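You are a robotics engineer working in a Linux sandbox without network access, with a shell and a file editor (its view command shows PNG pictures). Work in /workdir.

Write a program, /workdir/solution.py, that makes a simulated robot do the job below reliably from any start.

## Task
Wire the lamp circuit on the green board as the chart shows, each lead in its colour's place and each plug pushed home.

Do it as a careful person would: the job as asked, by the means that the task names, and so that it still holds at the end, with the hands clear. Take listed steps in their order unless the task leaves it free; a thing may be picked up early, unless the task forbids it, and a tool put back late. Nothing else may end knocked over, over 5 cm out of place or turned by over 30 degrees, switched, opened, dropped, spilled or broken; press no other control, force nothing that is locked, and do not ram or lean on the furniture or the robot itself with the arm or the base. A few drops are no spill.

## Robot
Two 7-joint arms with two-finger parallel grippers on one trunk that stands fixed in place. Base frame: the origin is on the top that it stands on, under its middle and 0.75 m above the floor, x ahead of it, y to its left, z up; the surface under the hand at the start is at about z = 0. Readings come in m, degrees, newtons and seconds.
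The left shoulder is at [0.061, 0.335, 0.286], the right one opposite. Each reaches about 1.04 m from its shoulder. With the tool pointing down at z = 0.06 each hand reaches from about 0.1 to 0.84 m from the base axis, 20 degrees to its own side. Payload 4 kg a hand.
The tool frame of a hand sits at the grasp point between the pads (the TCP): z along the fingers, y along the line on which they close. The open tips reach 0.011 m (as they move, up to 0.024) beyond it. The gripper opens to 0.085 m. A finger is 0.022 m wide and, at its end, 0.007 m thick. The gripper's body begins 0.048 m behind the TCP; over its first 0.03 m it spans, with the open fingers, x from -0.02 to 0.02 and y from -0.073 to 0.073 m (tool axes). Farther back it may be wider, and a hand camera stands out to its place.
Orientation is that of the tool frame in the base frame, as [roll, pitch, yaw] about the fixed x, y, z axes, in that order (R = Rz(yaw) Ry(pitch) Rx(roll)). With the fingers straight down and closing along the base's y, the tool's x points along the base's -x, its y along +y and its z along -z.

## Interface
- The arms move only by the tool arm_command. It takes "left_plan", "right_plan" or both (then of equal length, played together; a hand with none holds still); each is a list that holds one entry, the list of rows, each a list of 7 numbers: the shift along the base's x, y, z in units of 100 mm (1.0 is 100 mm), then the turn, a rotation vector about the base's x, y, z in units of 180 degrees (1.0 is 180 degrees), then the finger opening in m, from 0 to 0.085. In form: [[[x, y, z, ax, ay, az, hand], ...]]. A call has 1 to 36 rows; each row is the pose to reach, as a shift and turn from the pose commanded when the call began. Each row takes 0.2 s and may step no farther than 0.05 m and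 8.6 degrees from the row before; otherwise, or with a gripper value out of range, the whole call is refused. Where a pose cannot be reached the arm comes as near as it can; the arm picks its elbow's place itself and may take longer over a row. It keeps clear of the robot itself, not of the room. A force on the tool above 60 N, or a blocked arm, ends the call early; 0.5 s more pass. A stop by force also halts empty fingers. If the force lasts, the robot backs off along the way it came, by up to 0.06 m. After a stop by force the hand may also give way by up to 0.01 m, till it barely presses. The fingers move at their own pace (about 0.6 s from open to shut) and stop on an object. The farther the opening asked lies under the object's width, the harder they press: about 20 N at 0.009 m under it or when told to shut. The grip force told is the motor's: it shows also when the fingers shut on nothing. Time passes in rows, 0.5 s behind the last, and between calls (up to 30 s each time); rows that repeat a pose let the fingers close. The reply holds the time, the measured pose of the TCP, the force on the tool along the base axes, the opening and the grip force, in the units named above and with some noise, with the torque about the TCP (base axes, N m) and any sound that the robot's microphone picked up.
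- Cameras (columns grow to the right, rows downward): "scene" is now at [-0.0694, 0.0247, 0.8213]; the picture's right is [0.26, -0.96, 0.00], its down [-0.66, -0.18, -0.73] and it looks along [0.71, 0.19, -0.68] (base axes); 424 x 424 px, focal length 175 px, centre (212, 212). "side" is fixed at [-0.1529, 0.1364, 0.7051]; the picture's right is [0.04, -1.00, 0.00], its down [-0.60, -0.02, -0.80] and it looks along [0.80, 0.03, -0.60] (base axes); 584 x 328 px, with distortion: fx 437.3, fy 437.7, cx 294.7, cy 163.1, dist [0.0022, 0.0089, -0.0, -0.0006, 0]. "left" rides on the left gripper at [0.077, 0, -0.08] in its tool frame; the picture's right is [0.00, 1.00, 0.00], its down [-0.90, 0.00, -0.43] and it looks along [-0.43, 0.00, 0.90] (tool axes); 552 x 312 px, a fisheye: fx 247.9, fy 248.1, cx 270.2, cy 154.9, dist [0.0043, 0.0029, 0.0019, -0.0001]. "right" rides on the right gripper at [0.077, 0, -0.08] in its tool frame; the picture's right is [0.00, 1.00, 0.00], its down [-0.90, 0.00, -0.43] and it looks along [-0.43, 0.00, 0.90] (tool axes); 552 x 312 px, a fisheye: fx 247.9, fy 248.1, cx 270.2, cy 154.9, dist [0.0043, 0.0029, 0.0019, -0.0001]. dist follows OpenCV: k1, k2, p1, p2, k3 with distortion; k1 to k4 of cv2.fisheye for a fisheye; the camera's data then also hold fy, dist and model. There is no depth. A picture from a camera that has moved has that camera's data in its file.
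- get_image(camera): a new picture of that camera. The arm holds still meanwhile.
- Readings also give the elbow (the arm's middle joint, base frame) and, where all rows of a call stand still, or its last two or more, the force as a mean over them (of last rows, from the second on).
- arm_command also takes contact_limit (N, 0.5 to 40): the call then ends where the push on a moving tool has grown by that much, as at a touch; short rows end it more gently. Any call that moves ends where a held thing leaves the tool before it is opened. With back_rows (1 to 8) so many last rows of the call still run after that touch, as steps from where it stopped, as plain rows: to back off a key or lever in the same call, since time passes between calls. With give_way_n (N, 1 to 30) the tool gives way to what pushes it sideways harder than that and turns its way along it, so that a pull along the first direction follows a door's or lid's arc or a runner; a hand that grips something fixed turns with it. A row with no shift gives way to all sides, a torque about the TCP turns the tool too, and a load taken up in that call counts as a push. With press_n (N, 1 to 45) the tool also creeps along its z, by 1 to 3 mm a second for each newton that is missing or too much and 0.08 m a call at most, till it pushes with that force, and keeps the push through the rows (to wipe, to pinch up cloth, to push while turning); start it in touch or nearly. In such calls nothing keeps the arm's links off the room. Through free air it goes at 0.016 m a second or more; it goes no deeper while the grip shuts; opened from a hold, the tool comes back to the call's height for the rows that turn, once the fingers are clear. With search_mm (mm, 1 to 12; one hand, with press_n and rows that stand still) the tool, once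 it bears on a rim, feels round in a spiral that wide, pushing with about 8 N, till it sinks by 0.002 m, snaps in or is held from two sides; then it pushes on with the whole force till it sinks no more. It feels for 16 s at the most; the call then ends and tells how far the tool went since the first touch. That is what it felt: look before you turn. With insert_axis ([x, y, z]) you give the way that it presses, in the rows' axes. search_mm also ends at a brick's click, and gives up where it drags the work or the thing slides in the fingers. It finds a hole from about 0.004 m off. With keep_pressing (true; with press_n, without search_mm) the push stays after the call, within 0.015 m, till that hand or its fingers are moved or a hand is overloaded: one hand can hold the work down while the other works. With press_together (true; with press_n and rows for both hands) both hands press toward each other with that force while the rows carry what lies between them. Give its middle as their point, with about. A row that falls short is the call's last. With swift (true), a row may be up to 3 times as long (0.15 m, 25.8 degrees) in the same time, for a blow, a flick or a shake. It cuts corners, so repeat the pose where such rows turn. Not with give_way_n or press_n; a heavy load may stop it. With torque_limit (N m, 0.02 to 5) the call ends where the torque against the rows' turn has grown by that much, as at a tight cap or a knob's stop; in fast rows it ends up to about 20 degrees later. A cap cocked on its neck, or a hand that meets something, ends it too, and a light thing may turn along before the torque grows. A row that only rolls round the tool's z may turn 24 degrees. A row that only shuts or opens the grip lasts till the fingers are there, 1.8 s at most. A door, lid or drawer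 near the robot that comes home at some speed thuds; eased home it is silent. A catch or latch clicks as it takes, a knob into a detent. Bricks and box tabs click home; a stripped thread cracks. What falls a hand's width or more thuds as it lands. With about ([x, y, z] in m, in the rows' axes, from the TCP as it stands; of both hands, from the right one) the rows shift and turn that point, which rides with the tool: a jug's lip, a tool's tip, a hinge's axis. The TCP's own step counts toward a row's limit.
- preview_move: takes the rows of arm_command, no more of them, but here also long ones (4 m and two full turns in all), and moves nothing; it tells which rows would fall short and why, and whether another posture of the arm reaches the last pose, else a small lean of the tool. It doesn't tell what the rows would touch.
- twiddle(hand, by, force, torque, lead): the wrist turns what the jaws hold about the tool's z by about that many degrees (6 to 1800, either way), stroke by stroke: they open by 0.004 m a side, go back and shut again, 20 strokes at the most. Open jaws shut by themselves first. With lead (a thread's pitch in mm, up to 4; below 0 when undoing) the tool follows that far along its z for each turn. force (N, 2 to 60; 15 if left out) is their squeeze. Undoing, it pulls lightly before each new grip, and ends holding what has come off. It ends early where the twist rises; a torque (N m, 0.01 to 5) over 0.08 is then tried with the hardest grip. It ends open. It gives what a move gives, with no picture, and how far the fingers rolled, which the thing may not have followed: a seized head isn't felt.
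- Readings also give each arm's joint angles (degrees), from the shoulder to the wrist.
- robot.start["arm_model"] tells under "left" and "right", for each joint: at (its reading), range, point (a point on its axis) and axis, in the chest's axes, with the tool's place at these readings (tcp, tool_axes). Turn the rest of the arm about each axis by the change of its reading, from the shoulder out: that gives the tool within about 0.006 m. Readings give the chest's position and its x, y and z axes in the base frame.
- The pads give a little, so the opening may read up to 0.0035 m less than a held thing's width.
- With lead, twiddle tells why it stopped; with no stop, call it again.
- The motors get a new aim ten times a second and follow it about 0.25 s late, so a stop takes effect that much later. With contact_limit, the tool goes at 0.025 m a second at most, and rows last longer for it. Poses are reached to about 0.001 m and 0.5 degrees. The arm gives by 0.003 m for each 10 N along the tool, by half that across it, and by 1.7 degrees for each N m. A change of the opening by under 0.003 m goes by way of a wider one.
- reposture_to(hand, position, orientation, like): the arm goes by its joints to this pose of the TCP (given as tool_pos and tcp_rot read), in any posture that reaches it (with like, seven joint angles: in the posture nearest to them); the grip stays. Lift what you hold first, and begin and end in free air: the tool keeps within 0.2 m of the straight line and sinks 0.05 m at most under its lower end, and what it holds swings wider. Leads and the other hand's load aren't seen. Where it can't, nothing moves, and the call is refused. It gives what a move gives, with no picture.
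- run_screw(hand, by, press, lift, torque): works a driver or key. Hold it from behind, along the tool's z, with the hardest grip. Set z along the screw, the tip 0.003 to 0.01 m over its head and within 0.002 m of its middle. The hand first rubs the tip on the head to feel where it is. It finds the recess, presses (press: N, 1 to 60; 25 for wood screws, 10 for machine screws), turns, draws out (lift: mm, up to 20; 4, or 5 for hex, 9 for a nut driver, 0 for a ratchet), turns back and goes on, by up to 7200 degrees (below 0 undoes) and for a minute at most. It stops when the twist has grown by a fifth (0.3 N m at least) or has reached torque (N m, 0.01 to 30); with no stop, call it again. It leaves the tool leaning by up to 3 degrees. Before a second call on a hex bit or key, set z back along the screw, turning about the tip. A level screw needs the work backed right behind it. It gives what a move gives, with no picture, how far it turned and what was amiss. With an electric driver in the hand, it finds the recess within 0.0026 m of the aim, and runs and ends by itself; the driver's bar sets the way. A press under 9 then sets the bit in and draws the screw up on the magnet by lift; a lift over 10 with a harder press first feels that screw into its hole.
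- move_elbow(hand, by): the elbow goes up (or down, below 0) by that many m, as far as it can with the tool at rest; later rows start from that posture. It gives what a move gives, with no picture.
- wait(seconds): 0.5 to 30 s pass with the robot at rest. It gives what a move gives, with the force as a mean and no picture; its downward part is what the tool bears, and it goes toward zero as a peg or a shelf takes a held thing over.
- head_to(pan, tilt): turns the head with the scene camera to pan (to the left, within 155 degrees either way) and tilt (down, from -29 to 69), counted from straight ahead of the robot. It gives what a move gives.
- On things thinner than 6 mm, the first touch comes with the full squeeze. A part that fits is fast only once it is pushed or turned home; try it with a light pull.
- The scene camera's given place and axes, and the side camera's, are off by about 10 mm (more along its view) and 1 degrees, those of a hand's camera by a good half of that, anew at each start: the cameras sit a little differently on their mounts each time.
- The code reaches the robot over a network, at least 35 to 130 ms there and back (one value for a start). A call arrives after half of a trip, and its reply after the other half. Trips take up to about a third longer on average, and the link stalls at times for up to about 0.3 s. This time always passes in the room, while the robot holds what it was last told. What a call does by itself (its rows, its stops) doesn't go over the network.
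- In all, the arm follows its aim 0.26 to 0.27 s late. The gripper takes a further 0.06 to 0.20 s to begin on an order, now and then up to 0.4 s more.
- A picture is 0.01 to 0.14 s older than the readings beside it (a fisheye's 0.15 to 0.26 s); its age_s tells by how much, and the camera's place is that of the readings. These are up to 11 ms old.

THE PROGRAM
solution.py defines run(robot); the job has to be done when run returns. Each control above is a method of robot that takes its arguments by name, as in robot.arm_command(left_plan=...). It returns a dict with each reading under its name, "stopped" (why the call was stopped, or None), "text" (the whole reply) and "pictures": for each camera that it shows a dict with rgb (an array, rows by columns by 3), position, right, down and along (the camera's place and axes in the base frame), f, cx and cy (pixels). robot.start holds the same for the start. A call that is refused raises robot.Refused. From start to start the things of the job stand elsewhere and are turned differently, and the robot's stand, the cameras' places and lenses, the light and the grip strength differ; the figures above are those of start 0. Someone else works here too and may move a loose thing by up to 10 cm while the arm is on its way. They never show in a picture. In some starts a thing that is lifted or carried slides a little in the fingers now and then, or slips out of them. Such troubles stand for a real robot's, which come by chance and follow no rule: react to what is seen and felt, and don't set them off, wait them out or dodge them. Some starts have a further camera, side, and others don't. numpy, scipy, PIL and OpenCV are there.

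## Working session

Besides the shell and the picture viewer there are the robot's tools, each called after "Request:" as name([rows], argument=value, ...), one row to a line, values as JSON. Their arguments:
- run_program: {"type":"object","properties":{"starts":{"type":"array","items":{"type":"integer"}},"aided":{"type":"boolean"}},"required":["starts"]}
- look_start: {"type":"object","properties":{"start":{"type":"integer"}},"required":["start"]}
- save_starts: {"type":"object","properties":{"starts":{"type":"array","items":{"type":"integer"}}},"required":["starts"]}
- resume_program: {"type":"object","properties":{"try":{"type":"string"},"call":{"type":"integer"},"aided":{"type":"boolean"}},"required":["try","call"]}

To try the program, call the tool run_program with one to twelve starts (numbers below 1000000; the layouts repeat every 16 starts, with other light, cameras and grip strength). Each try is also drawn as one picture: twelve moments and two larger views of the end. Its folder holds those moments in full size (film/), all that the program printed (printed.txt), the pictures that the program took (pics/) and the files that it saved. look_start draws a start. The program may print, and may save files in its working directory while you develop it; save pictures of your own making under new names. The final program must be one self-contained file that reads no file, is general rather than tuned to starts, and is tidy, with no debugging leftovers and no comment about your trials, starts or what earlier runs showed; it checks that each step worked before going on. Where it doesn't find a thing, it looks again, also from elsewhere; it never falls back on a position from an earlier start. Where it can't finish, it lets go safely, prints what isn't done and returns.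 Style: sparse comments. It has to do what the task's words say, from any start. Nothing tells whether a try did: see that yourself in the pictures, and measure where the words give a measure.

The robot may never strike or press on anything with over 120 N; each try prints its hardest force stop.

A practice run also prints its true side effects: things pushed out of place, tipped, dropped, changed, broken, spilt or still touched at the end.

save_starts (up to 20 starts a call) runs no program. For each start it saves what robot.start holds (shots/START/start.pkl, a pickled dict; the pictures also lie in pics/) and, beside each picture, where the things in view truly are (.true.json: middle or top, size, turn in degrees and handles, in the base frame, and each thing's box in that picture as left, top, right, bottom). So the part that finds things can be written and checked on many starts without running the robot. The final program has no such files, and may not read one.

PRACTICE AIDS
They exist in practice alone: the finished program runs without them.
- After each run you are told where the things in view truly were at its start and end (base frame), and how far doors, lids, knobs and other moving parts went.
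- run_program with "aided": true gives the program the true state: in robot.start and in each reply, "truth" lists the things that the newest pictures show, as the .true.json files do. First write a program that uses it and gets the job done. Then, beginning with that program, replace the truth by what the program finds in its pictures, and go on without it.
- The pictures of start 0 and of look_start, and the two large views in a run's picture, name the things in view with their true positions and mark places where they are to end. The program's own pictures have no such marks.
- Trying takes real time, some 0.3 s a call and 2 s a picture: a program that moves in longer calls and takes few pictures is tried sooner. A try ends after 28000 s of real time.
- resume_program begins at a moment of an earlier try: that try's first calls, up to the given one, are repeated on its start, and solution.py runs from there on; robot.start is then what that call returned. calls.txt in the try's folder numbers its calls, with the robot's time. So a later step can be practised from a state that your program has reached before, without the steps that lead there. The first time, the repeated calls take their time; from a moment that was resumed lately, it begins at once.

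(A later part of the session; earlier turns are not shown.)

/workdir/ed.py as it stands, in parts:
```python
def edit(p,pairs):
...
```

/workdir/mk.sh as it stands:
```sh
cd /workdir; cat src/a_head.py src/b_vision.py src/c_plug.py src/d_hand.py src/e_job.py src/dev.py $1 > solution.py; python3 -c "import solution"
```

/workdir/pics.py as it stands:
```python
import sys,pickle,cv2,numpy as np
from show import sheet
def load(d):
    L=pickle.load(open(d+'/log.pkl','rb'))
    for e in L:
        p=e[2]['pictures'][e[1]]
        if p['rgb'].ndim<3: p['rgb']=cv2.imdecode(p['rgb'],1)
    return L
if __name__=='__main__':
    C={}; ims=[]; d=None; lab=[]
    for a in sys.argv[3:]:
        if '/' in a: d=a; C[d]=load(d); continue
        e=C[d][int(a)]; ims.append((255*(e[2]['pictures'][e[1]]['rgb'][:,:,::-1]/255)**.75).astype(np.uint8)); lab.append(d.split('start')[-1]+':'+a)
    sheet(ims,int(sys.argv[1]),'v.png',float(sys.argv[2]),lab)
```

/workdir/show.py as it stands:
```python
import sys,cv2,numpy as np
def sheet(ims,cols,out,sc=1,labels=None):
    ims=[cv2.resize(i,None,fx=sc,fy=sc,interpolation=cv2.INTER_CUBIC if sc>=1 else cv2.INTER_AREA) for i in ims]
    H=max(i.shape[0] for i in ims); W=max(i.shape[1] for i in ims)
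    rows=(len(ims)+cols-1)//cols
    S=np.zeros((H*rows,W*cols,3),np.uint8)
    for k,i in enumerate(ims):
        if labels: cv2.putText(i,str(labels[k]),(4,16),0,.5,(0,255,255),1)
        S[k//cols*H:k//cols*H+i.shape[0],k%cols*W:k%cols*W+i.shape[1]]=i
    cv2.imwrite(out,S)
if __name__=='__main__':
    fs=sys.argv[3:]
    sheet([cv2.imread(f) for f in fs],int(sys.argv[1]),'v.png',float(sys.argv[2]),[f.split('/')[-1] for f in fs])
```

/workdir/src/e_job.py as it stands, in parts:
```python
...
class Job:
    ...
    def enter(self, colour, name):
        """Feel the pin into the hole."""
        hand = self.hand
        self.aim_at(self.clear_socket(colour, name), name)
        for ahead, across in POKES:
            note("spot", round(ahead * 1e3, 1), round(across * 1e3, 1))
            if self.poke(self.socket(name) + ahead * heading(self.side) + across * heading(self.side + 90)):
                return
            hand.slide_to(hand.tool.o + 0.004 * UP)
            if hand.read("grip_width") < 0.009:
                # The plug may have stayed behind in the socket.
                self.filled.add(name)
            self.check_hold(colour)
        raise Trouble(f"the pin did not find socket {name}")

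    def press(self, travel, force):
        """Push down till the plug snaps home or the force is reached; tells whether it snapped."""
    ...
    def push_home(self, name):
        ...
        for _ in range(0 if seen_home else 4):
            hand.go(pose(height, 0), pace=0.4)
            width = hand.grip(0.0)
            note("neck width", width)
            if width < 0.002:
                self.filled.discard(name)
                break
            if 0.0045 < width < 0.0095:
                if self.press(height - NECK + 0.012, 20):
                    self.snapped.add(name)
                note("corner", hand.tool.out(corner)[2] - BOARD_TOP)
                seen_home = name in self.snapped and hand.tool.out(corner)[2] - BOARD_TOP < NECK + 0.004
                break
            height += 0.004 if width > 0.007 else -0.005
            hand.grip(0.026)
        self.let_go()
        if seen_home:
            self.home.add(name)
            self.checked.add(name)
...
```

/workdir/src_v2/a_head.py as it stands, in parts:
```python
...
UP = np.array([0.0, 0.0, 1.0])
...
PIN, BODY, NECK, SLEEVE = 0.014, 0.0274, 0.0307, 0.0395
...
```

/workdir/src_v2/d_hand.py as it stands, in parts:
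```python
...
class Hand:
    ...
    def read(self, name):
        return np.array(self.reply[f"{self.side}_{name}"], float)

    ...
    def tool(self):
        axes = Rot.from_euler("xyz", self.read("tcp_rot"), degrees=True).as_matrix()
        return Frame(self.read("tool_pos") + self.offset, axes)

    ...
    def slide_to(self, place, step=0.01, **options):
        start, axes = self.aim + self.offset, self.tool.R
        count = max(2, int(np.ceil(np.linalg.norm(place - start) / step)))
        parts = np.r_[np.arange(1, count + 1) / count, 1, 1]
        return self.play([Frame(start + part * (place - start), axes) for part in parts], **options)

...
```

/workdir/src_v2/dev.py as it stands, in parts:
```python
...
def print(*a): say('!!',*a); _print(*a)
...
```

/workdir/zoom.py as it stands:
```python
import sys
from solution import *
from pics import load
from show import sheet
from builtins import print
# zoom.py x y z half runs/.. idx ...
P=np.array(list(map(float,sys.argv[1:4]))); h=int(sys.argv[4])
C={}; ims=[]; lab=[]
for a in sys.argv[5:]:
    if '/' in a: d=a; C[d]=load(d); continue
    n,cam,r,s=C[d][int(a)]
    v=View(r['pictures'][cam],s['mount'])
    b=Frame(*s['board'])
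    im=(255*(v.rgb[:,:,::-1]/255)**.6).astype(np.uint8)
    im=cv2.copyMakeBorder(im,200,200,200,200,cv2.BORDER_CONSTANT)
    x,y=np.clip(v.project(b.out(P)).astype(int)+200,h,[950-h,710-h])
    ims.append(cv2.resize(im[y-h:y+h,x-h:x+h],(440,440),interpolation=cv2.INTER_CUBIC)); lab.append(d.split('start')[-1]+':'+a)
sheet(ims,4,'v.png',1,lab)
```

Request:
run_program(starts=[0,9,13], aided=true)

```text
start 0: the program ran to its end; ended at 1259 s after 575 calls; force stops 0; side effects: none; picture: runs/021_start0/film.png
truly, at the start (base frame, m): red lead middle [0.683, 0.279, 0.003]; red plug middle [0.545, 0.118, 0.006], turned -76.0 degrees; red plug middle [0.822, 0.439, 0.006], turned -79.0 degrees; yellow lead middle [0.533, 0.177, 0.003]; yellow plug middle [0.396, 0.016, 0.006], turned -100.0 degrees; yellow plug middle [0.67, 0.339, 0.006], turned -106.0 degrees; blue lead middle [0.541, 0.29, 0.003]; blue plug middle [0.402, 0.13, 0.006], turned -126.0 degrees; blue plug middle [0.68, 0.45, 0.006], turned -64.0 degrees; slide switch middle [0.412, 0.403, 0.044], slid to 0.0 (shut 0.0, open 0.014); wiring chart middle [0.237, 0.558, 0.133], turned 43.0 degrees; circuit board middle [0.44, 0.39, 0.033], turned 42.0 degrees
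truly, at the end (base frame, m): red lead middle [0.432, 0.333, 0.058]; red plug middle [0.349, 0.29, 0.045], turned -24.0 degrees; red plug middle [0.455, 0.322, 0.045], turned -96.0 degrees; yellow lead middle [0.494, 0.453, 0.081]; yellow plug middle [0.499, 0.363, 0.045], turned -91.0 degrees; yellow plug middle [0.532, 0.406, 0.045], turned 164.0 degrees; blue lead middle [0.481, 0.34, 0.06]; blue plug middle [0.384, 0.252, 0.045], turned 54.0 degrees; blue plug middle [0.574, 0.445, 0.045], turned 153.0 degrees; slide switch middle [0.412, 0.403, 0.044], slid to 0.0 (shut 0.0, open 0.014); circuit board middle [0.44, 0.39, 0.033], turned 42.0 degrees
truly, parts that move: slide switch slides from 0 (shut) to 14 (open) mm: 0 at the start, 0 to 0 on the way, 0 at the end
Trying again: no plug went home in socket B.
Trying again: no plug went home in socket C.
Trying again: no plug went home in socket A.
Trying again: no plug went home in socket +.
Trying again: no plug went home in socket +.
Trying again: no plug went home in socket -.
Trying again: the blue plug lay awkwardly.
Trying again: no plug went home in socket D.
All six plugs are home.

start 9: the program ran to its end; ended at 905 s after 439 calls; force stops 0; side effects: none; picture: runs/021_start9/film.png
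truly, at the start (base frame, m): red lead middle [0.668, 0.256, 0.003]; red plug middle [0.519, 0.105, 0.006], turned -79.0 degrees; red plug middle [0.816, 0.408, 0.006], turned -83.0 degrees; yellow lead middle [0.622, 0.288, 0.003]; yellow plug middle [0.481, 0.13, 0.006], turned -101.0 degrees; yellow plug middle [0.763, 0.446, 0.006], turned -107.0 degrees; blue lead middle [0.618, 0.376, 0.003]; blue plug middle [0.455, 0.24, 0.006], turned 21.0 degrees; blue plug middle [0.781, 0.511, 0.006], turned -73.0 degrees; slide switch middle [0.516, 0.486, 0.044], slid to 0.0 (shut 0.0, open 0.014); wiring chart middle [0.287, 0.555, 0.133], turned 42.0 degrees; circuit board middle [0.546, 0.478, 0.033], turned 51.0 degrees
truly, at the end (base frame, m): red lead middle [0.471, 0.419, 0.075]; red plug middle [0.47, 0.365, 0.045], turned -24.0 degrees; red plug middle [0.57, 0.413, 0.045], turned 86.0 degrees; yellow lead middle [0.61, 0.552, 0.096]; yellow plug middle [0.608, 0.46, 0.045], turned -93.0 degrees; yellow plug middle [0.634, 0.507, 0.045], turned 165.0 degrees; blue lead middle [0.589, 0.469, 0.1]; blue plug middle [0.511, 0.333, 0.045], turned -94.0 degrees; blue plug middle [0.669, 0.551, 0.045], turned 64.0 degrees; slide switch middle [0.516, 0.486, 0.044], slid to 0.0 (shut 0.0, open 0.014); circuit board middle [0.546, 0.478, 0.033], turned 51.0 degrees
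truly, parts that move: slide switch slides from 0 (shut) to 14 (open) mm: 0 at the start, 0 to 0 on the way, 0 at the end
Trying again: no plug went home in socket B.
Trying again: no plug went home in socket C.
Trying again: no plug went home in socket +.
Trying again: the pin missed socket +.
Trying again: no plug went home in socket D.
All six plugs are home.

start 13: the program ran to its end; ended at 912 s after 464 calls; force stops 0; side effects: none; picture: runs/021_start13/film.png
truly, at the start (base frame, m): red lead middle [0.58, 0.175, 0.003]; red plug middle [0.443, 0.013, 0.006], turned -64.0 degrees; red plug middle [0.718, 0.336, 0.006], turned -65.0 degrees; yellow lead middle [0.653, 0.2, 0.003]; yellow plug middle [0.516, 0.038, 0.006], turned -100.0 degrees; yellow plug middle [0.789, 0.362, 0.006], turned -105.0 degrees; blue lead middle [0.616, 0.249, 0.003]; blue plug middle [0.467, 0.098, 0.006], turned -130.0 degrees; blue plug middle [0.764, 0.401, 0.006], turned -67.0 degrees; wiring chart middle [0.348, 0.602, 0.133], turned 38.0 degrees; slide switch middle [0.509, 0.41, 0.044], slid to 0.0 (shut 0.0, open 0.014); circuit board middle [0.538, 0.403, 0.033], turned 54.0 degrees
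truly, at the end (base frame, m): red lead middle [0.561, 0.355, 0.093]; red plug middle [0.469, 0.287, 0.045], turned -94.0 degrees; red plug middle [0.566, 0.339, 0.045], turned 132.0 degrees; yellow lead middle [0.612, 0.476, 0.115]; yellow plug middle [0.602, 0.388, 0.045], turned -83.0 degrees; yellow plug middle [0.625, 0.437, 0.045], turned 159.0 degrees; blue lead middle [0.613, 0.372, 0.077]; blue plug middle [0.511, 0.256, 0.045], turned 130.0 degrees; blue plug middle [0.658, 0.483, 0.045], turned 21.0 degrees; slide switch middle [0.509, 0.41, 0.044], slid to 0.0 (shut 0.0, open 0.014); circuit board middle [0.538, 0.403, 0.033], turned 54.0 degrees
truly, parts that move: slide switch slides from 0 (shut) to 14 (open) mm: 0 at the start, 0 to 0 on the way, 0 at the end
Trying again: no plug went home in socket C.
Trying again: the fingers shut to 2 mm, not on the plug alone.
Trying again: no plug went home in socket A.
Trying again: no plug went home in socket -.
Trying again: no plug went home in socket D.
All six plugs are home.
```

```bash
cd /workdir && grep -v -e '^  seen' -e '^board' -e '^aim' -e '^hold' -e '^again' -e '^chart' -e '^survey' -e '^grasp' -e '^measured' -e '^across' -e '^spot' -e '^poke' runs/021_start0/notes.txt | awk '/^   #/{ if ($0 ~ /pic/) {p=$NF; next}; next} {print "["p"]", $0}' | cut -c1-150 | head -120
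```

```text
[6] == take yellow [-0.289 -0.247 -0.026] to B 
[13] pressed [-0.35  0.09  3.23]  
[13] pin is in True 
[13] front [ 0.2334  0.868  11.0976] 
[13] == push B 
[14] stands B 0.68 0.35 [-0.7  0.1  9.3] [([0.497, 0.365, 0.056], 6), ([0.742, 0.375, 0.006], 90)]
[14] neck width 0.006 
[14] pressed [-0.1 -2.8  0.1]  
[14] corner 0.0344 
[14] unplug B [-0.12   -0.15   -0.0256] 
[14] !! Trying again: no plug went home in socket B.
[15] == take yellow [-0.127 -0.148 -0.026] to B 
[22] pressed [-3.14 -0.98 16.12] snap 
[22] front [ 0.4498  0.3559 -0.4167] 
[23] == take yellow [ 0.226 -0.221 -0.026] to C 
[30] pressed [-2.    1.78  5.33]  
[30] pin is in True 
[30] front [-0.6492  1.0412  6.0434] 
[30] == push C 
[31] stands C 0.73 1.0 [-0.3 -0.1  6.7] [([0.499, 0.363, 0.045], 0), ([0.531, 0.406, 0.051], 0)]
[31] neck width 0.0072 
[31] corner 0.038 
[31] unplug C [ 0.18   -0.2    -0.0256] 
[31] !! Trying again: no plug went home in socket C.
[32] == take yellow [ 0.183 -0.206 -0.026] to C 
[39] pressed [-2.92 -1.7  15.94] snap 
[39] front [0.2687 0.2537 0.4203] 
[40] == take red [ 0.319 -0.22  -0.026] to A 
[47] pressed [0.19 0.34 2.75]  
[47] pin is in True 
[47] front [ 0.0673  0.912  10.8672] 
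[47] == push A 
[48] stands A 0.72 1.0 [ 0.1  0.  13.4] [([0.494, 0.049, 0.006], 90), ([0.455, 0.326, 0.056], 8)]
[48] neck width 0.006 
[48] pressed [-1.9 -3.3  0.7]  
[48] corner 0.034 
[48] unplug A [ 0.12   -0.15   -0.0256] 
[48] !! Trying again: no plug went home in socket A.
[49] == take red [-0.242 -0.309 -0.026] to + 
[56] pressed [0.08 0.27 3.64]  
[56] pin is in True 
[56] front [-0.0612  0.9818 11.3477] 
[56] == push + 
[57] stands + 0.53 0.16 [-0.1  0.  -2. ] [([0.346, 0.29, 0.056], 6), ([0.634, 0.369, 0.008], 83)]
[57] neck width 0.0135 
[57] neck width 0.013 
[57] neck width 0.0063 
[57] pressed [0.4 0.3 1.4]  
[57] corner 0.0377 
[57] unplug + [-0.12   -0.15   -0.0256] 
[57] !! Trying again: no plug went home in socket +.
[57] == push + 
[58] stands + -0.03 0.08 [ 0.   0.  -1.4] [([0.289, 0.264, 0.014], 61), ([0.636, 0.371, 0.008], 83)]
[58] neck width 0.0 
[58] !! Trying again: no plug went home in socket +.
[59] == take blue [-0.207 -0.167 -0.026] to - 
[70] pressed [-0.92  0.27  3.47]  
[70] pin is in True 
[70] front [-1.158   0.7899 11.715 ] 
[70] == push - 
[71] stands - 0.53 0.22 [-0.5  0.1  4.9] [([0.381, 0.25, 0.056], 8), ([0.629, 0.406, 0.006], 90)]
[71] neck width 0.0128 
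[71] neck width 0.005 
[71] pressed [-0.4  1.7  0.1]  
[71] corner 0.0355 
[71] unplug - [-0.     -0.2    -0.0256] 
[71] !! Trying again: no plug went home in socket -.
[72] == take blue [ 0.009 -0.202 -0.026] to - 
[83] pressed [ 0.4 -0.3  2.1]  
[83] pin is in True 
[83] front [-0.7132  0.3735  4.4669] 
[83] == push - 
[84] stands - 0.76 0.63 [ 0.1 -0.   3.8] [([0.384, 0.252, 0.048], 1), ([0.607, 0.386, 0.008], 81)]
[84] neck width 0.007 
[84] pressed [-1.  -1.2  1.8] snap 
[84] corner 0.0319 
[85] == take blue [ 0.123 -0.115 -0.026] to D 
[87] shift [0.6065 0.3864 0.0288] -56.1832 0 0.064 90 180 
[87] !! Trying again: the blue plug lay awkwardly.
[88] == take blue [ 0.084 -0.209 -0.026] to D 
[95] pressed [-0.56  0.04  5.99]  
[95] pin is in True 
[95] front [-0.7285  0.2128  6.5281] 
[95] == push D 
[96] stands D 0.8 0.65 [0. 0. 6.] [([0.384, 0.252, 0.047], 1), ([0.573, 0.444, 0.051], 2)]
[96] neck width 0.0052 
[96] corner 0.0386 
[96] unplug D [ 0.12   -0.15   -0.0256] 
[96] !! Trying again: no plug went home in socket D.
[97] == take red [-0.218 -0.004 -0.026] to + 
[101] freed 0.0664 [-0.14  0.23  0.13] 
[105] pressed [-0.58 -0.94 15.84] snap 
[105] front [-1.0839  0.2293 -2.5723] 
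[106] == take red [ 0.051 -0.114 -0.026] to A 
[117] pressed [-0.9   1.23 15.87] snap 
[117] front [ 1.379   0.0154 -1.7847] 
[118] == take blue [-0.077 -0.03   0.006] to D 
[125] pressed [-2.75 -1.25 15.57] snap 
[125] front [0.7706 1.1303 1.039 ] 
[126] stands B 0.7 0.83 [-0.   0.   1.6] [([0.499, 0.363, 0.045], 0), ([0.532, 0.406, 0.045], 0)]
[126] stands - 0.82 0.65 [-0.3 -0.   2.7] [([0.384, 0.252, 0.047], 0), ([0.574, 0.445, 0.045], 0)]
[126] stands A 0.71 0.97 [0.  0.  1.4] [([0.349, 0.29, 0.045], 0), ([0.455, 0.322, 0.045], 0)]
[126] stands C 0.67 0.61 [-0.1  0.  -0.2] [([0.499, 0.363, 0.045], 0), ([0.532, 0.406, 0.045], 0)]
[126] stands D 0.0 0.0 [ 0.  0. 14.] [([0.384, 0.252, 0.047], 0), ([0.574, 0.445, 0.045], 0)]
[126] stands + 0.49 0.92 [ 0.1 -0.   4.4] [([0.349, 0.29, 0.045], 0), ([0.455, 0.322, 0.045], 0)]
[127] stands B 0.86 0.87 [0.  0.  1.8] [([0.499, 0.363, 0.045], 0), ([0.532, 0.406, 0.045], 0)]
[127] stands - 0.84 0.89 [-0.1 -0.2  2. ] [([0.384, 0.252, 0.047], 0), ([0.574, 0.445, 0.045], 0)]
[127] stands D 0.84 0.78 [-0.2 -0.   0.3] [([0.384, 0.252, 0.047], 0), ([0.574, 0.445, 0.045], 0)]
[127] stands + 0.44 0.82 [0.  0.  0.9] [([0.349, 0.29, 0.045], 0), ([0.455, 0.322, 0.045], 0)]
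[128] stands B 0.99 0.96 [0.1 0.  3.4] [([0.499, 0.363, 0.045], 0), ([0.532, 0.406, 0.045], 0)]
[128] stands - 0.84 0.76 [0.1 0.2 2.1] [([0.384, 0.252, 0.047], 0), ([0.574, 0.445, 0.045], 0)]
[128] stands + 0.51 0.84 [0.1 0.1 1.8] [([0.349, 0.29, 0.045], 0), ([0.455, 0.322, 0.045], 0)]
[129] stands B 0.82 1.0 [-0.1 -0.   2.2] [([0.499, 0.363, 0.045], 0), ([0.532, 0.406, 0.045], 0)]
[129] stands - 0.8 0.85 [-0.   0.1  2.6] [([0.384, 0.252, 0.047], 0), ([0.574, 0.445, 0.045], 0)]
[129] stands + 0.43 0.79 [0.  0.1 1.6] [([0.349, 0.29, 0.045], 0), ([0.455, 0.322, 0.045], 0)]
[130] stands B 0.79 0.93 [-0.1  0.   1.5] [([0.499, 0.363, 0.045], 0), ([0.532, 0.406, 0.045], 0)]
[130] stands - 0.83 0.96 [-0.2 -0.   2.4] [([0.384, 0.252, 0.047], 0), ([0.574, 0.445, 0.045], 0)]
[130] stands + 0.36 0.45 [-0.1 -0.1  8.6] [([0.349, 0.29, 0.045], 0), ([0.455, 0.322, 0.045], 0)]
[131] stands B 0.61 0.83 [-0.  -0.   0.6] [([0.499, 0.363, 0.045], 0), ([0.532, 0.406, 0.045], 0)]
[131] stands - 0.89 0.93 [ 0.  -0.5  2. ] [([0.384, 0.252, 0.047], 0), ([0.574, 0.445, 0.045], 0)]
```

```bash
cd /workdir && cat > tz.py <<'E'
import sys,pickle
L=pickle.load(open(sys.argv[1]+'/log.pkl','rb')); col=sys.argv[2]
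for i in range(int(sys.argv[3]),min(len(L),int(sys.argv[4]))):
    print(i,[(t['centre'],t.get('tilt')) for t in L[i][2].get('truth',[]) if t['name']==col+' plug'])
E
python3 tz.py runs/021_start0 blue 83 92; awk '/pic left 83$/{f=1} /pic left 86$/{f=0} f' runs/021_start0/notes.txt | cut -c1-230;  awk '/pic left 131$/{f=1} f' runs/021_start0/notes.txt | grep -v -e '^board' -e '^aim'| cut -c1-200 | head -70
```

```text
83 [([0.384, 0.25, 0.065], 1), ([0.607, 0.386, 0.008], 82)]
84 [([0.384, 0.252, 0.048], 1), ([0.607, 0.386, 0.008], 81)]
85 [([0.383, 0.251, 0.046], 2), ([0.607, 0.386, 0.008], 81)]
86 [([0.383, 0.251, 0.046], 2), ([0.607, 0.386, 0.008], 81)]
87 [([0.383, 0.251, 0.046], 2), ([0.607, 0.386, 0.008], 81)]
88 [([0.383, 0.251, 0.046], 2), ([0.643, 0.293, 0.006], 90)]
89 [([0.383, 0.251, 0.046], 2), ([0.643, 0.293, 0.006], 90)]
90 [([0.383, 0.251, 0.046], 2), ([0.643, 0.293, 0.006], 90)]
91 [([0.383, 0.251, 0.046], 2), ([0.643, 0.293, 0.006], 90)]
   #346 pic left 83
hold 0.96 0.76 [-0.01  0.57 -0.05] [0.3835 0.2506 0.0655] 88.3793 [([0.384, 0.25, 0.065], 1), ([0.607, 0.386, 0.008], 82)]
board [0.4398 0.3915 0.032 ] 42.4318 0.6543 
aim 0.17 -0.81 
spot -0.5 0.0 
   #347 778.3 arm_ l  [0.3833, 0.2316, 0.0791] [-95 -45   0] F [-0.27, 0.16, 0.24] w 0.0128 19.9 q [ 56  46  15 108  28  60  31]  
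   #348 781.1 arm_ l {'contact_limit': 3.5} [0.3829, 0.2326, 0.0726] [-95 -46   0] F [-0.91, 0.24, 3.56] w 0.0128 19.6 q [ 56  47  15 108  28  59  30] stopped in row 10 (left hand): the force on the tool changed by as much as was 
poke [ 0.17  0.34 -3.1 ] [-0.91  0.24  3.56] 
   #349 784.4 arm_ l {'contact_limit': 15} [0.3822, 0.2319, 0.0651] [-95 -46   0] F [0.4, -0.3, 2.1] w 0.0128 20.1 q [ 56  49  15 108  28  59  29] stopped in row 13 (left hand): the force on the tool changed by as much as was aske
pressed [ 0.4 -0.3  2.1]  
   #350 785.7 arm_ l  [0.3824, 0.2323, 0.0654] [-95 -46   0] F [0.05, -0.34, -0.25] w 0.0128 19.6 q [ 56  48  14 108  28  58  30]  
   #351 787.2 arm_ l {'contact_limit': 2.5} [0.3821, 0.2321, 0.0659] [-95 -46   0] F [0.8, -0.4, 0.0] w 0.0128 19.7 q [ 56  48  14 108  28  59  30] stopped in row 5 (left hand): the force on the tool changed by as much as was aske
   #352 788.6 arm_ l  [0.3821, 0.2322, 0.0662] [-95 -45   0] F [0.5, -0.36, -3.26] w 0.0128 19.9 q [ 56  48  14 108  28  59  30]  
pin is in True 
front [-0.7132  0.3735  4.4669] 
   #353 790.2 arm_ l  [0.3821, 0.2325, 0.0664] [-95 -45   0] F [-0.22, 0.07, -0.48] w 0.0258 0.0 q [ 56  48  14 108  28  59  30]  
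   #354 792.0 arm_ l  [0.3809, 0.204, 0.0949] [-95 -45   0] F [-0.05, -0.36, 0.1] w 0.0258 0.2 q [ 57  46  13 104  26  66  31]  
== push - 
   #355 793.6 arm_ l  [0.381, 0.2209, 0.1134] [-95 -42   0] F [0.12, 0.19, 0.01] w 0.0258 0.1 q [ 55  40  13 108  27  63  33]  
   #356 pic left 84
board [0.4399 0.391  0.032 ] 42.4204 0.75 
aim -0.13 -0.29 
stands - 0.76 0.63 [ 0.1 -0.   3.8] [([0.384, 0.252, 0.048], 1), ([0.607, 0.386, 0.008], 81)]
   #357 795.8 arm_ l  [0.3827, 0.2444, 0.0913] [-95 -42   0] F [-0.38, -0.46, 0.09] w 0.0258 0.2 q [ 53  42  14 112  28  57  33]  
   #358 797.6 arm_ l  [0.3826, 0.2444, 0.0915] [-95 -42   0] F [-0.46, 0.09, 0.93] w 0.007 19.6 q [ 53  42  14 112  28  58  33]  
neck width 0.007 
   #359 800.5 arm_ l {'contact_limit': 20} [0.384, 0.2433, 0.089] [-95 -42   0] F [-1.0, -1.2, 1.8] w 0.007 20.1 q [ 53  42  14 112  29  57  32] stopped in row 12 (left hand): the force on the tool changed by as much as was asked;
pressed [-1.  -1.2  1.8] snap 
corner 0.0319 
   #360 802.3 arm_ l  [0.3832, 0.245, 0.0882] [-95 -42   0] F [-0.26, -0.31, 0.51] w 0.0265 0.1 q [ 53  42  14 112  29  57  32]  
   #361 804.1 arm_ l  [0.3796, 0.2186, 0.1176] [-95 -42   0] F [0.13, -0.25, 0.33] w 0.0265 0.0 q [ 55  40  12 108  27  64  33]  
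   #362 806.5 arm_ l  [0.3795, 0.2182, 0.1792] [-95 -15   0] F [-0.1, -0.16, 0.06] w 0.0265 0.0 q [ 37  18   7 113  14  56  56]  
   #363 809.5 arm_ l  [0.5555, 0.2658, 0.3109] [-48   3   0] F [-0.16, 0.17, 0.38] w 0.0852 0.1 q [ 17  25  18  74 -10  80  48]  
   #364 pic left 85
board [0.4406 0.3908 0.032 ] 42.3858 0.8858 
  seen red 0.98 [ 0.107 -0.133 -0.026] -57 
  seen red 0.94 [-0.202  0.014 -0.026] -162 
  seen blue 0.94 [ 0.123 -0.115 -0.026] -17 
  seen blue 0.68 [ 0.034 -0.082 -0.026] 148 
== take blue [ 0.123 -0.115 -0.026] to D 
   #365 815.5 arm_ l  [0.6002, 0.263, 0.099] [25 28  0] F [-0.04, 0.28, 0.03] w 0.0407 0.0 q [ 46  42  44 110 -31  17 -14]  
   #540 pic left 131
stands B 0.61 0.83 [-0.  -0.   0.6] [([0.499, 0.363, 0.045], 0), ([0.532, 0.406, 0.045], 0)]
stands - 0.89 0.93 [ 0.  -0.5  2. ] [([0.384, 0.252, 0.047], 0), ([0.574, 0.445, 0.045], 0)]
stands + 0.56 0.87 [ 0.  -0.1  0.3] [([0.349, 0.29, 0.045], 0), ([0.455, 0.322, 0.045], 0)]
== push B 
   #541 1197.0 arm_ l  [0.6507, 0.3518, 0.1793] [-43 -15   0] F [-0.12, -0.09, 0.18] w 0.0851 0.1 q [ 9 54 18 46 -4 92 46]  
   #542 1200.0 arm_ l  [0.5003, 0.3011, 0.2362] [-90 -10   0] F [-0.45, -0.13, -0.08] w 0.0267 0.0 q [16 23  8 92  7 67 79]  
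   #543 1202.4 arm_ l  [0.4991, 0.2953, 0.1556] [-90 -42   0] F [0.3, 0.09, -0.15] w 0.0267 0.0 q [39 42 17 94 28 68 50]  
   #544 1204.2 arm_ l  [0.5001, 0.3321, 0.1143] [-90 -42   0] F [0.25, 0.29, -0.04] w 0.0267 0.0 q [36 44 18 98 31 60 48]  
   #545 pic left 132
stands B 0.84 0.76 [0.  0.  1.5] [([0.499, 0.363, 0.045], 0), ([0.532, 0.406, 0.045], 0)]
   #546 1206.4 arm_ l  [0.4995, 0.3548, 0.0886] [-90 -42   0] F [-0.09, 0.11, -0.51] w 0.0267 0.0 q [ 34  46  19 101  32  54  47]  
   #547 1208.2 arm_ l  [0.4997, 0.3547, 0.0886] [-90 -42   0] F [0.01, -0.09, -0.25] w 0.0073 20.4 q [ 34  46  19 101  32  54  47]  
neck width 0.0073 
   #548 1210.8 arm_ l {'contact_limit': 20} [0.4995, 0.3547, 0.0883] [-90 -42   0] F [-0.8, -0.4, 1.4] w 0.0073 19.7 q [ 34  47  19 101  32  55  46] stopped in row 10 (left hand): the force on the too
pressed [-0.8 -0.4  1.4]  
corner 0.0312 
   #549 1212.6 arm_ l  [0.4997, 0.3548, 0.0881] [-90 -42   0] F [-0.31, -0.05, 0.12] w 0.0261 0.0 q [ 34  46  18 101  32  54  46]  
   #550 1214.3 arm_ l  [0.4992, 0.3282, 0.1176] [-90 -42   0] F [-0.02, 0.05, -0.11] w 0.0261 0.0 q [36 44 17 98 31 60 48]  
== push + 
   #551 1216.7 arm_ l  [0.4989, 0.3287, 0.1799] [-90 -15   0] F [-0.07, 0.04, 0.26] w 0.0261 0.0 q [15 27  7 99 14 57 73]  
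   #552 1219.3 arm_ l  [0.3243, 0.2358, 0.237] [-115  -10    0] F [-0.03, -0.09, 0.08] w 0.0261 0.0 q [ 25   2  -6 119  12  60  78]  
   #553 1221.7 arm_ l  [0.3199, 0.2286, 0.1537] [-115  -42    0] F [0.11, 0.28, -0.05] w 0.0261 0.0 q [ 57  27  -3 125  40  62  25]  
   #554 1223.5 arm_ l  [0.3351, 0.2612, 0.113] [-115  -42    0] F [0.04, 0.32, -0.27] w 0.0261 0.2 q [ 54  32   0 130  48  52  20]  
   #555 pic left 133
stands + 0.67 0.92 [-0.2  0.   1.5] [([0.349, 0.29, 0.045], 0), ([0.455, 0.322, 0.045], 0)]
   #556 1225.1 arm_ l  [0.3351, 0.2612, 0.113] [-115  -42    0] F [0.0, 0.19, -0.14] w 0.0261 0.2 q [ 54  32   0 130  48  52  20]  
   #557 1226.9 arm_ l  [0.3245, 0.2357, 0.143] [-115  -42    0] F [-0.14, -0.03, 0.55] w 0.0261 0.1 q [ 56  28  -3 126  42  60  24]  
== push - 
   #558 1229.3 arm_ l  [0.3249, 0.2357, 0.18] [-115  -15    0] F [-0.28, 0.12, 0.21] w 0.0261 0.0 q [ 31   9  -5 126  20  50  65]  
   #559 1231.5 arm_ l  [0.3778, 0.1895, 0.2365] [-95 -10   0] F [-0.12, 0.03, 0.16] w 0.0261 0.1 q [ 30  13  -3 106  11  66  58]  
   #560 1233.9 arm_ l  [0.3788, 0.184, 0.1551] [-95 -42   0] F [0.28, -0.16, 0.2] w 0.0261 0.0 q [ 50  37   2 101  29  75  30]  
   #561 1235.7 arm_ l  [0.3809, 0.2214, 0.1134] [-95 -42   0] F [0.43, 0.33, 0.09] w 0.0261 0.0 q [ 48  40   3 108  32  66  28]  
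   #562 pic left 134
stands - 0.76 0.65 [ 0.4 -0.1  3.6] [([0.384, 0.252, 0.047], 0), ([0.574, 0.445, 0.045], 0)]
   #563 1237.7 arm_ l  [0.3825, 0.2439, 0.0913] [-95 -42   0] F [0.28, 0.33, 0.27] w 0.0261 0.0 q [ 46  41   4 112  34  60  26]  
   #564 1239.5 arm_ l  [0.3826, 0.2439, 0.0914] [-95 -42   0] F [-0.01, 0.26, 0.78] w 0.0072 19.6 q [ 46  41   4 112  34  60  26]  
neck width 0.0072 
   #565 1242.0 arm_ l {'contact_limit': 20} [0.383, 0.2434, 0.089] [-95 -42   0] F [0.2, 1.2, 1.0] w 0.0072 19.3 q [ 46  42   4 111  34  60  26] stopped in row 10 (left hand): the force on the tool ch
pressed [0.2 1.2 1. ]  
corner 0.0321 
   #566 1243.8 arm_ l  [0.383, 0.2434, 0.0889] [-95 -42   0] F [0.11, 0.13, 0.29] w 0.0259 0.2 q [ 46  42   4 111  34  60  26]  
   #567 1245.6 arm_ l  [0.3806, 0.2167, 0.1187] [-95 -42   0] F [-0.21, 0.16, 0.35] w 0.0259 0.0 q [ 48  39   2 107  32  67  28]  
   #568 1248.0 arm_ l  [0.3802, 0.2163, 0.1792] [-95 -15   0] F [-0.27, 0.13, 0.1] w 0.0259 0.0 q [ 28  18  -4 113  18  57  52]  
   #569 1249.9 arm_ l  [0.4211, 0.1425, 0.1618] [-83 -28   0] F [0.1, -0.32, 0.27] w 0.0853 0.0 q [40 37 -1 90 19 76 33]  
   #570 pic left 135
stands A 0.73 0.92 [0.  0.  1.2] [([0.349, 0.29, 0.045], 0), ([0.455, 0.322, 0.045], 0)]
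stands C 0.62 0.63 [-0.   0.  -0.3] [([0.499, 0.363, 0.045], 1), ([0.532, 0.406, 0.045], 0)]
stands D 0.0 0.0 [ 0.  0. 14.] [([0.384, 0.252, 0.045], 1), ([0.574, 0.445, 0.045], 0)]
   #571 1252.2 arm_ l  [0.422, 0.1422, 0.1806] [-83 -15   0] F [0.04, 0.15, -0.38] w 0.0853 0.1 q [33 28 -4 96 14 67 40]  
   #572 1254.8 arm_ l  [0.5918, 0.2971, 0.1619] [-62 -28   0] F [0.18, 0.24, 0.4] w 0.0853 0.2 q [18 51  6 60 16 88 46]  
   #573 pic left 136
stands C 0.69 0.83 [-0.3 -0.2  1.1] [([0.499, 0.363, 0.045], 1), ([0.532, 0.406, 0.045], 0)]
stands D 0.83 0.8 [-0.1  0.   0.3] [([0.384, 0.252, 0.045], 1), ([0.574, 0.445, 0.045], 0)]
   #574 1257.1 arm_ l  [0.5919, 0.2972, 0.1799] [-63 -15   0] F [-0.17, -0.02, 0.3] w 0.0853 0.0 q [12 43  4 69 10 78 51]  
   #575 1259.3 arm_ l  [0.5572, 0.2649, 0.3122] [-48   3   0] F [0.08, 0.11, 0.14] w 0.0853 0.2 q [ 7 25  2 74 -3 79 43]  
!! All six plugs are home.
```

```bash
cd /workdir && python3 zoom.py -0.135 -0.064 0.012 60 runs/021_start0 77 83 84 126 128 130 134 135
```

```text
(no output)
```

View /workdir/v.png

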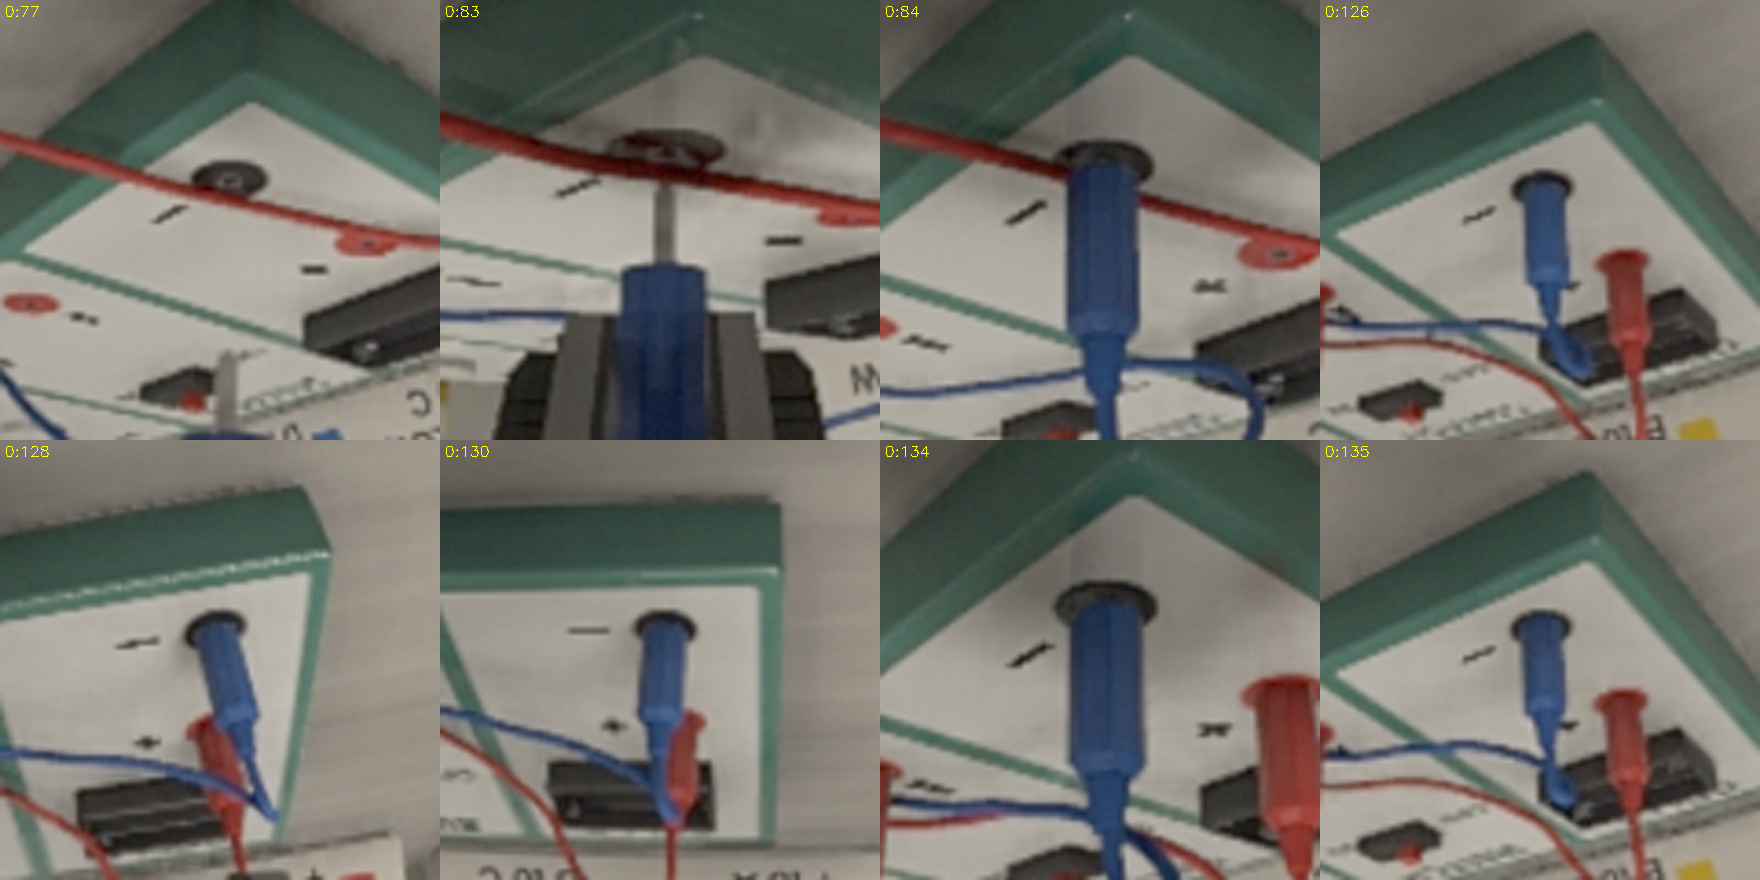

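```bash
cd /workdir && f(){ grep -v -e '^board' -e '^aim' -e '^chart' -e '^survey' -e '^spot' $1/notes.txt | awk '/^   #/{ if ($0 ~ /pic/) {p=$NF; next}; next} {print "["p"]", $0}' | cut -c1-170; }; f runs/021_start13 | grep -B16 -A10 'fingers shut to'; echo; f runs/021_start9 | grep -B22 -A3 'pin missed'
```

```text
[38] front [-0.6264  1.0187  9.4836] 
[38] == push + 
[39] stands + 0.6 0.13 [ 0.1 -0.  -2.7] [([0.467, 0.287, 0.054], 3), ([0.736, 0.349, 0.006], 90)]
[39] neck width 0.013 
[39] neck width 0.013 
[39] neck width 0.0073 
[39] pressed [-0.3  0.1  1.8] snap 
[39] corner 0.0306 
[40]   seen red 0.99 [ 0.073 -0.192 -0.026] -34 
[40]   seen blue 0.96 [ 0.133 -0.184 -0.026] -9 
[40]   seen blue 0.91 [-0.292 -0.122 -0.026] 176 
[40] == take red [ 0.073 -0.192 -0.026] to A 
[41]   seen red 1.0 [ 0.073 -0.192 -0.026] -34 
[42] measured 1.0 0.92 [0.7353 0.3489 0.0063] -1.049 [([0.468, 0.287, 0.045], 1), ([0.736, 0.349, 0.006], 90)]
[42] grasp (-0.3, array([0.7173, 0.3426, 0.0279]), (19.22492499636246, 50.0), 0.023) True 
[43] again [0.3374 0.2825 0.0099] 0.9565 
[43] !! Trying again: the fingers shut to 2 mm, not on the plug alone.
[44]   seen red 0.98 [ 0.104 -0.222 -0.026] -44 
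[44]   seen red 0.72 [-0.144  0.046  0.006] -164 
[44]   seen red 0.7 [-0.096  0.048  0.006] -9 
[44]   seen blue 0.96 [ 0.13  -0.184 -0.026] -4 
[44]   seen blue 0.9 [-0.295 -0.12  -0.026] 171 
[44] == take red [ 0.104 -0.222 -0.026] to A 
[45]   seen red 1.0 [ 0.103 -0.221 -0.026] -44 
[46] measured 1.0 1.0 [0.7764 0.3559 0.0075] 1.0262 [([0.468, 0.287, 0.045], 1), ([0.778, 0.356, 0.007], 89)]
[46] grasp (0.0, array([0.7576, 0.3528, 0.0249]), (9.30996309275858, 50.0), 0.03) False 
[47] again [0.5904 0.7612 0.0124] 1.0 

[58]   seen red 0.98 [-0.247 -0.198 -0.026] -121 
[58]   seen red 0.87 [-0.095  0.031  0.006] 44 
[58]   seen red 0.71 [-0.129 -0.013  0.006] -116 
[58]   seen blue 0.94 [ 0.176 -0.161 -0.026] -11 
[58]   seen blue 0.92 [-0.246 -0.078 -0.026] 169 
[58] == take red [-0.247 -0.198 -0.026] to + 
[59]   seen red 1.0 [-0.248 -0.198 -0.026] -121 
[60] measured 0.99 0.87 [0.5462 0.1648 0.0113] 18.0141 [([0.547, 0.164, 0.01], 71), ([0.57, 0.413, 0.045], 0)]
[60] grasp (0.0, array([0.5442, 0.1771, 0.0341]), (-80.74000365236401, 31.985903938358856), 0.03) False 
[61] again [-0.3061 -0.3103 -0.0786] 1.0 
[62] hold 0.96 0.89 [0.   0.48 0.23] [0.5443 0.1732 0.0399] 18.0161 [([0.545, 0.173, 0.04], 72), ([0.57, 0.413, 0.045], 0)]
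[63] hold 0.91 0.74 [ 0.01 -0.09 -0.16] [0.4666 0.3066 0.1239] 89.2591 [([0.467, 0.306, 0.124], 2), ([0.57, 0.413, 0.045], 0)]
[64] hold 0.89 0.76 [0.   0.08 0.18] [0.4662 0.3298 0.0811] 89.4983 [([0.467, 0.329, 0.081], 2), ([0.57, 0.413, 0.045], 0)]
[65] hold 0.9 0.91 [-0.   -0.28 -0.16] [0.4696 0.365  0.0662] 89.726 [([0.47, 0.365, 0.066], 2), ([0.57, 0.413, 0.045], 0)]
[65] across [0. 0. 0.] 
[65] poke [-0.22  0.81  0.49] [ 0.1 -0.1  1.9] 
[65] poke [-0.27  0.71  0.49] [-0.7 -0.6  0.7] 
[66] hold 0.93 0.76 [-0.    0.21  2.28] [0.4705 0.3674 0.0601] 89.4834 [([0.471, 0.367, 0.062], 2), ([0.57, 0.413, 0.045], 0)]
[66] poke [ 0.08 -0.33 -1.99] [ 0.7 -0.1 -0.1] 
[66] poke [-0.06 -0.52 -2.09] [-0.5  0.3  1.7] 
[66] pressed [-0.5 -0.6  1.1]  
[66] pin is in False 
[66] !! Trying again: the pin missed socket +.
[67]   seen red 0.95 [-0.239 -0.207 -0.026] -151 
[67]   seen red 0.8 [-0.096  0.016  0.006] 4 
[67]   seen red 0.67 [-0.132 -0.013  0.006] -101 
```

```bash
cd /workdir && for f in runs/01[136]_*/notes.txt runs/02*/notes.txt; do awk -v f=$f '/^grasp.*True/{g=1;next} g&&/^hold/{print f,"ok",$2,$3; g=0} g&&/^!!/{print f,$0; g=0}' $f; done; awk '/pic left 43$/{f=1} /pic left 44$/{f=0} f' runs/021_start13/notes.txt | cut -c1-200; python3 pics.py 3 1 runs/021_start13 42 43 44
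```

```text
runs/013_start22/notes.txt ok 0.92 0.96
runs/013_start30/notes.txt !! Trying again: the blue plug has moved.
runs/013_start30/notes.txt ok 0.87 0.78
runs/013_start31/notes.txt ok 0.85 0.91
runs/013_start31/notes.txt ok 0.87 0.89
runs/016_start35/notes.txt ok 0.9 0.96
runs/016_start43/notes.txt ok 0.93 0.96
runs/020_start101/notes.txt ok 0.86 0.98
runs/020_start101/notes.txt ok 0.8 0.98
runs/020_start101/notes.txt ok 0.89 0.96
runs/020_start2/notes.txt ok 0.87 0.85
runs/020_start2/notes.txt ok 0.84 0.91
runs/020_start2/notes.txt ok 0.91 0.8
runs/020_start36/notes.txt ok 0.86 0.59
runs/020_start8/notes.txt ok 0.94 0.98
runs/020_start8/notes.txt ok 0.92 0.87
runs/021_start0/notes.txt ok 0.92 0.85
runs/021_start0/notes.txt ok 0.76 0.61
runs/021_start0/notes.txt ok 0.9 0.85
runs/021_start13/notes.txt !! Trying again: the fingers shut to 2 mm, not on the plug alone.
   #170 pic left 43
again [0.3374 0.2825 0.0099] 0.9565 
   #171 367.0 arm_ l  [0.7184, 0.3417, 0.0277] [19 50  0] F [-0.36, -0.3, 0.1] w 0.0222 0.1 q [ 35  62  40 108   3 -24 -49]  
   #172 368.6 arm_ l  [0.7184, 0.3417, 0.0277] [19 50  0] F [0.02, -0.11, 0.11] w 0.0023 22.7 q [ 35  62  40 108   3 -24 -49]  
!! Trying again: the fingers shut to 2 mm, not on the plug alone.
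   #173 370.0 arm_ l {'contact_limit': 8} [0.7182, 0.3417, 0.0297] [19 50  0] F [0.09, -0.07, 0.19] w 0.0023 22.9 q [ 35  62  40 108   3 -24 -49]  
   #174 371.7 arm_ l  [0.7182, 0.3417, 0.0297] [19 50  0] F [0.1, -0.31, 0.02] w 0.0164 0.1 q [ 35  62  40 108   3 -24 -49]  
   #175 373.7 arm_ l  [0.6893, 0.3317, 0.0552] [19 50  0] F [-0.44, 0.05, -0.2] w 0.0164 0.1 q [ 38  58  41 114   2 -24 -48]  
   #176 376.4 arm_ l  [0.6891, 0.3315, 0.1801] [20 15  0] F [-0.15, 0.03, 0.32] w 0.0164 0.1 q [  4  39   3  75   4  51 -24]  
   #177 379.6 arm_ l  [0.6769, 0.3025, 0.311] [-36   2   0] F [0.04, 0.27, 0.48] w 0.085 0.0 q [ -2  45 -12  39   7  94  30]  
```

View /workdir/v.png

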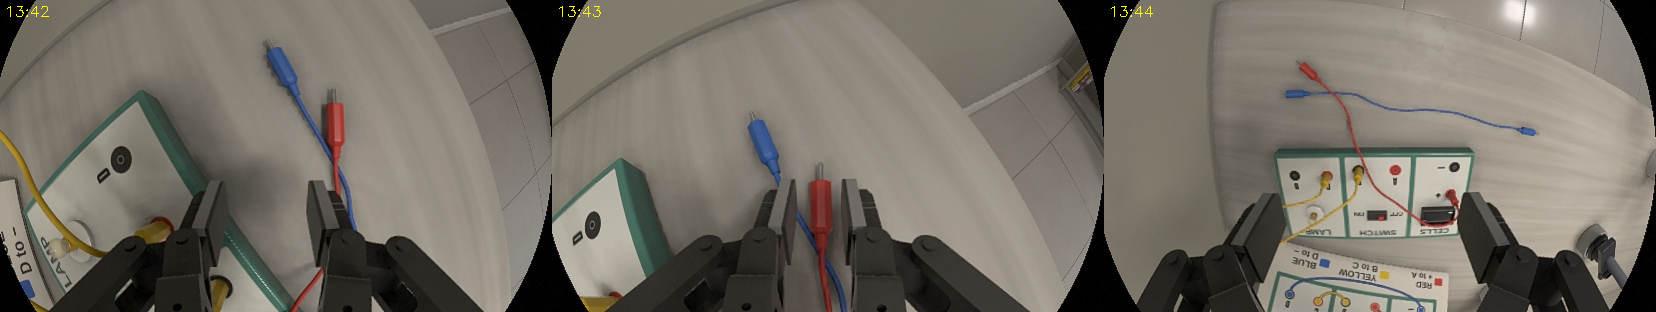

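```bash
cd /workdir && cat > e3.py <<'E'
from ed import edit
edit('src/e_job.py',[
('''            hand.slide_to(hand.tool.o + 0.004 * UP)
            if hand.read''','''            hand.slide_to(hand.tool.o + 0.008 * UP)
            if hand.read'''),
('''                if self.press(height - NECK + 0.012, 20):
                    self.snapped.add(name)
''','''                if self.press(height - NECK + 0.012, 20) or name not in self.snapped and self.press(0.014, 20):
                    self.snapped.add(name)
'''),
])
E
python3 e3.py && cat > final.py <<'E'
import re
s=''.join(open('src/'+f).read() for f in ('a_head.py','b_vision.py','c_plug.py','d_hand.py','e_job.py'))
s=re.sub(r'(?m)^ *note\(.*\n','',s).rstrip()+'\n'
open('solution.py','w').write(s); compile(s,'solution.py','exec')
E
python3 final.py; python3 -m pyflakes solution.py; awk 'length>135' solution.py | wc -l; sh mk.sh
```

```text
1
python3.13: No module named pyflakes
```

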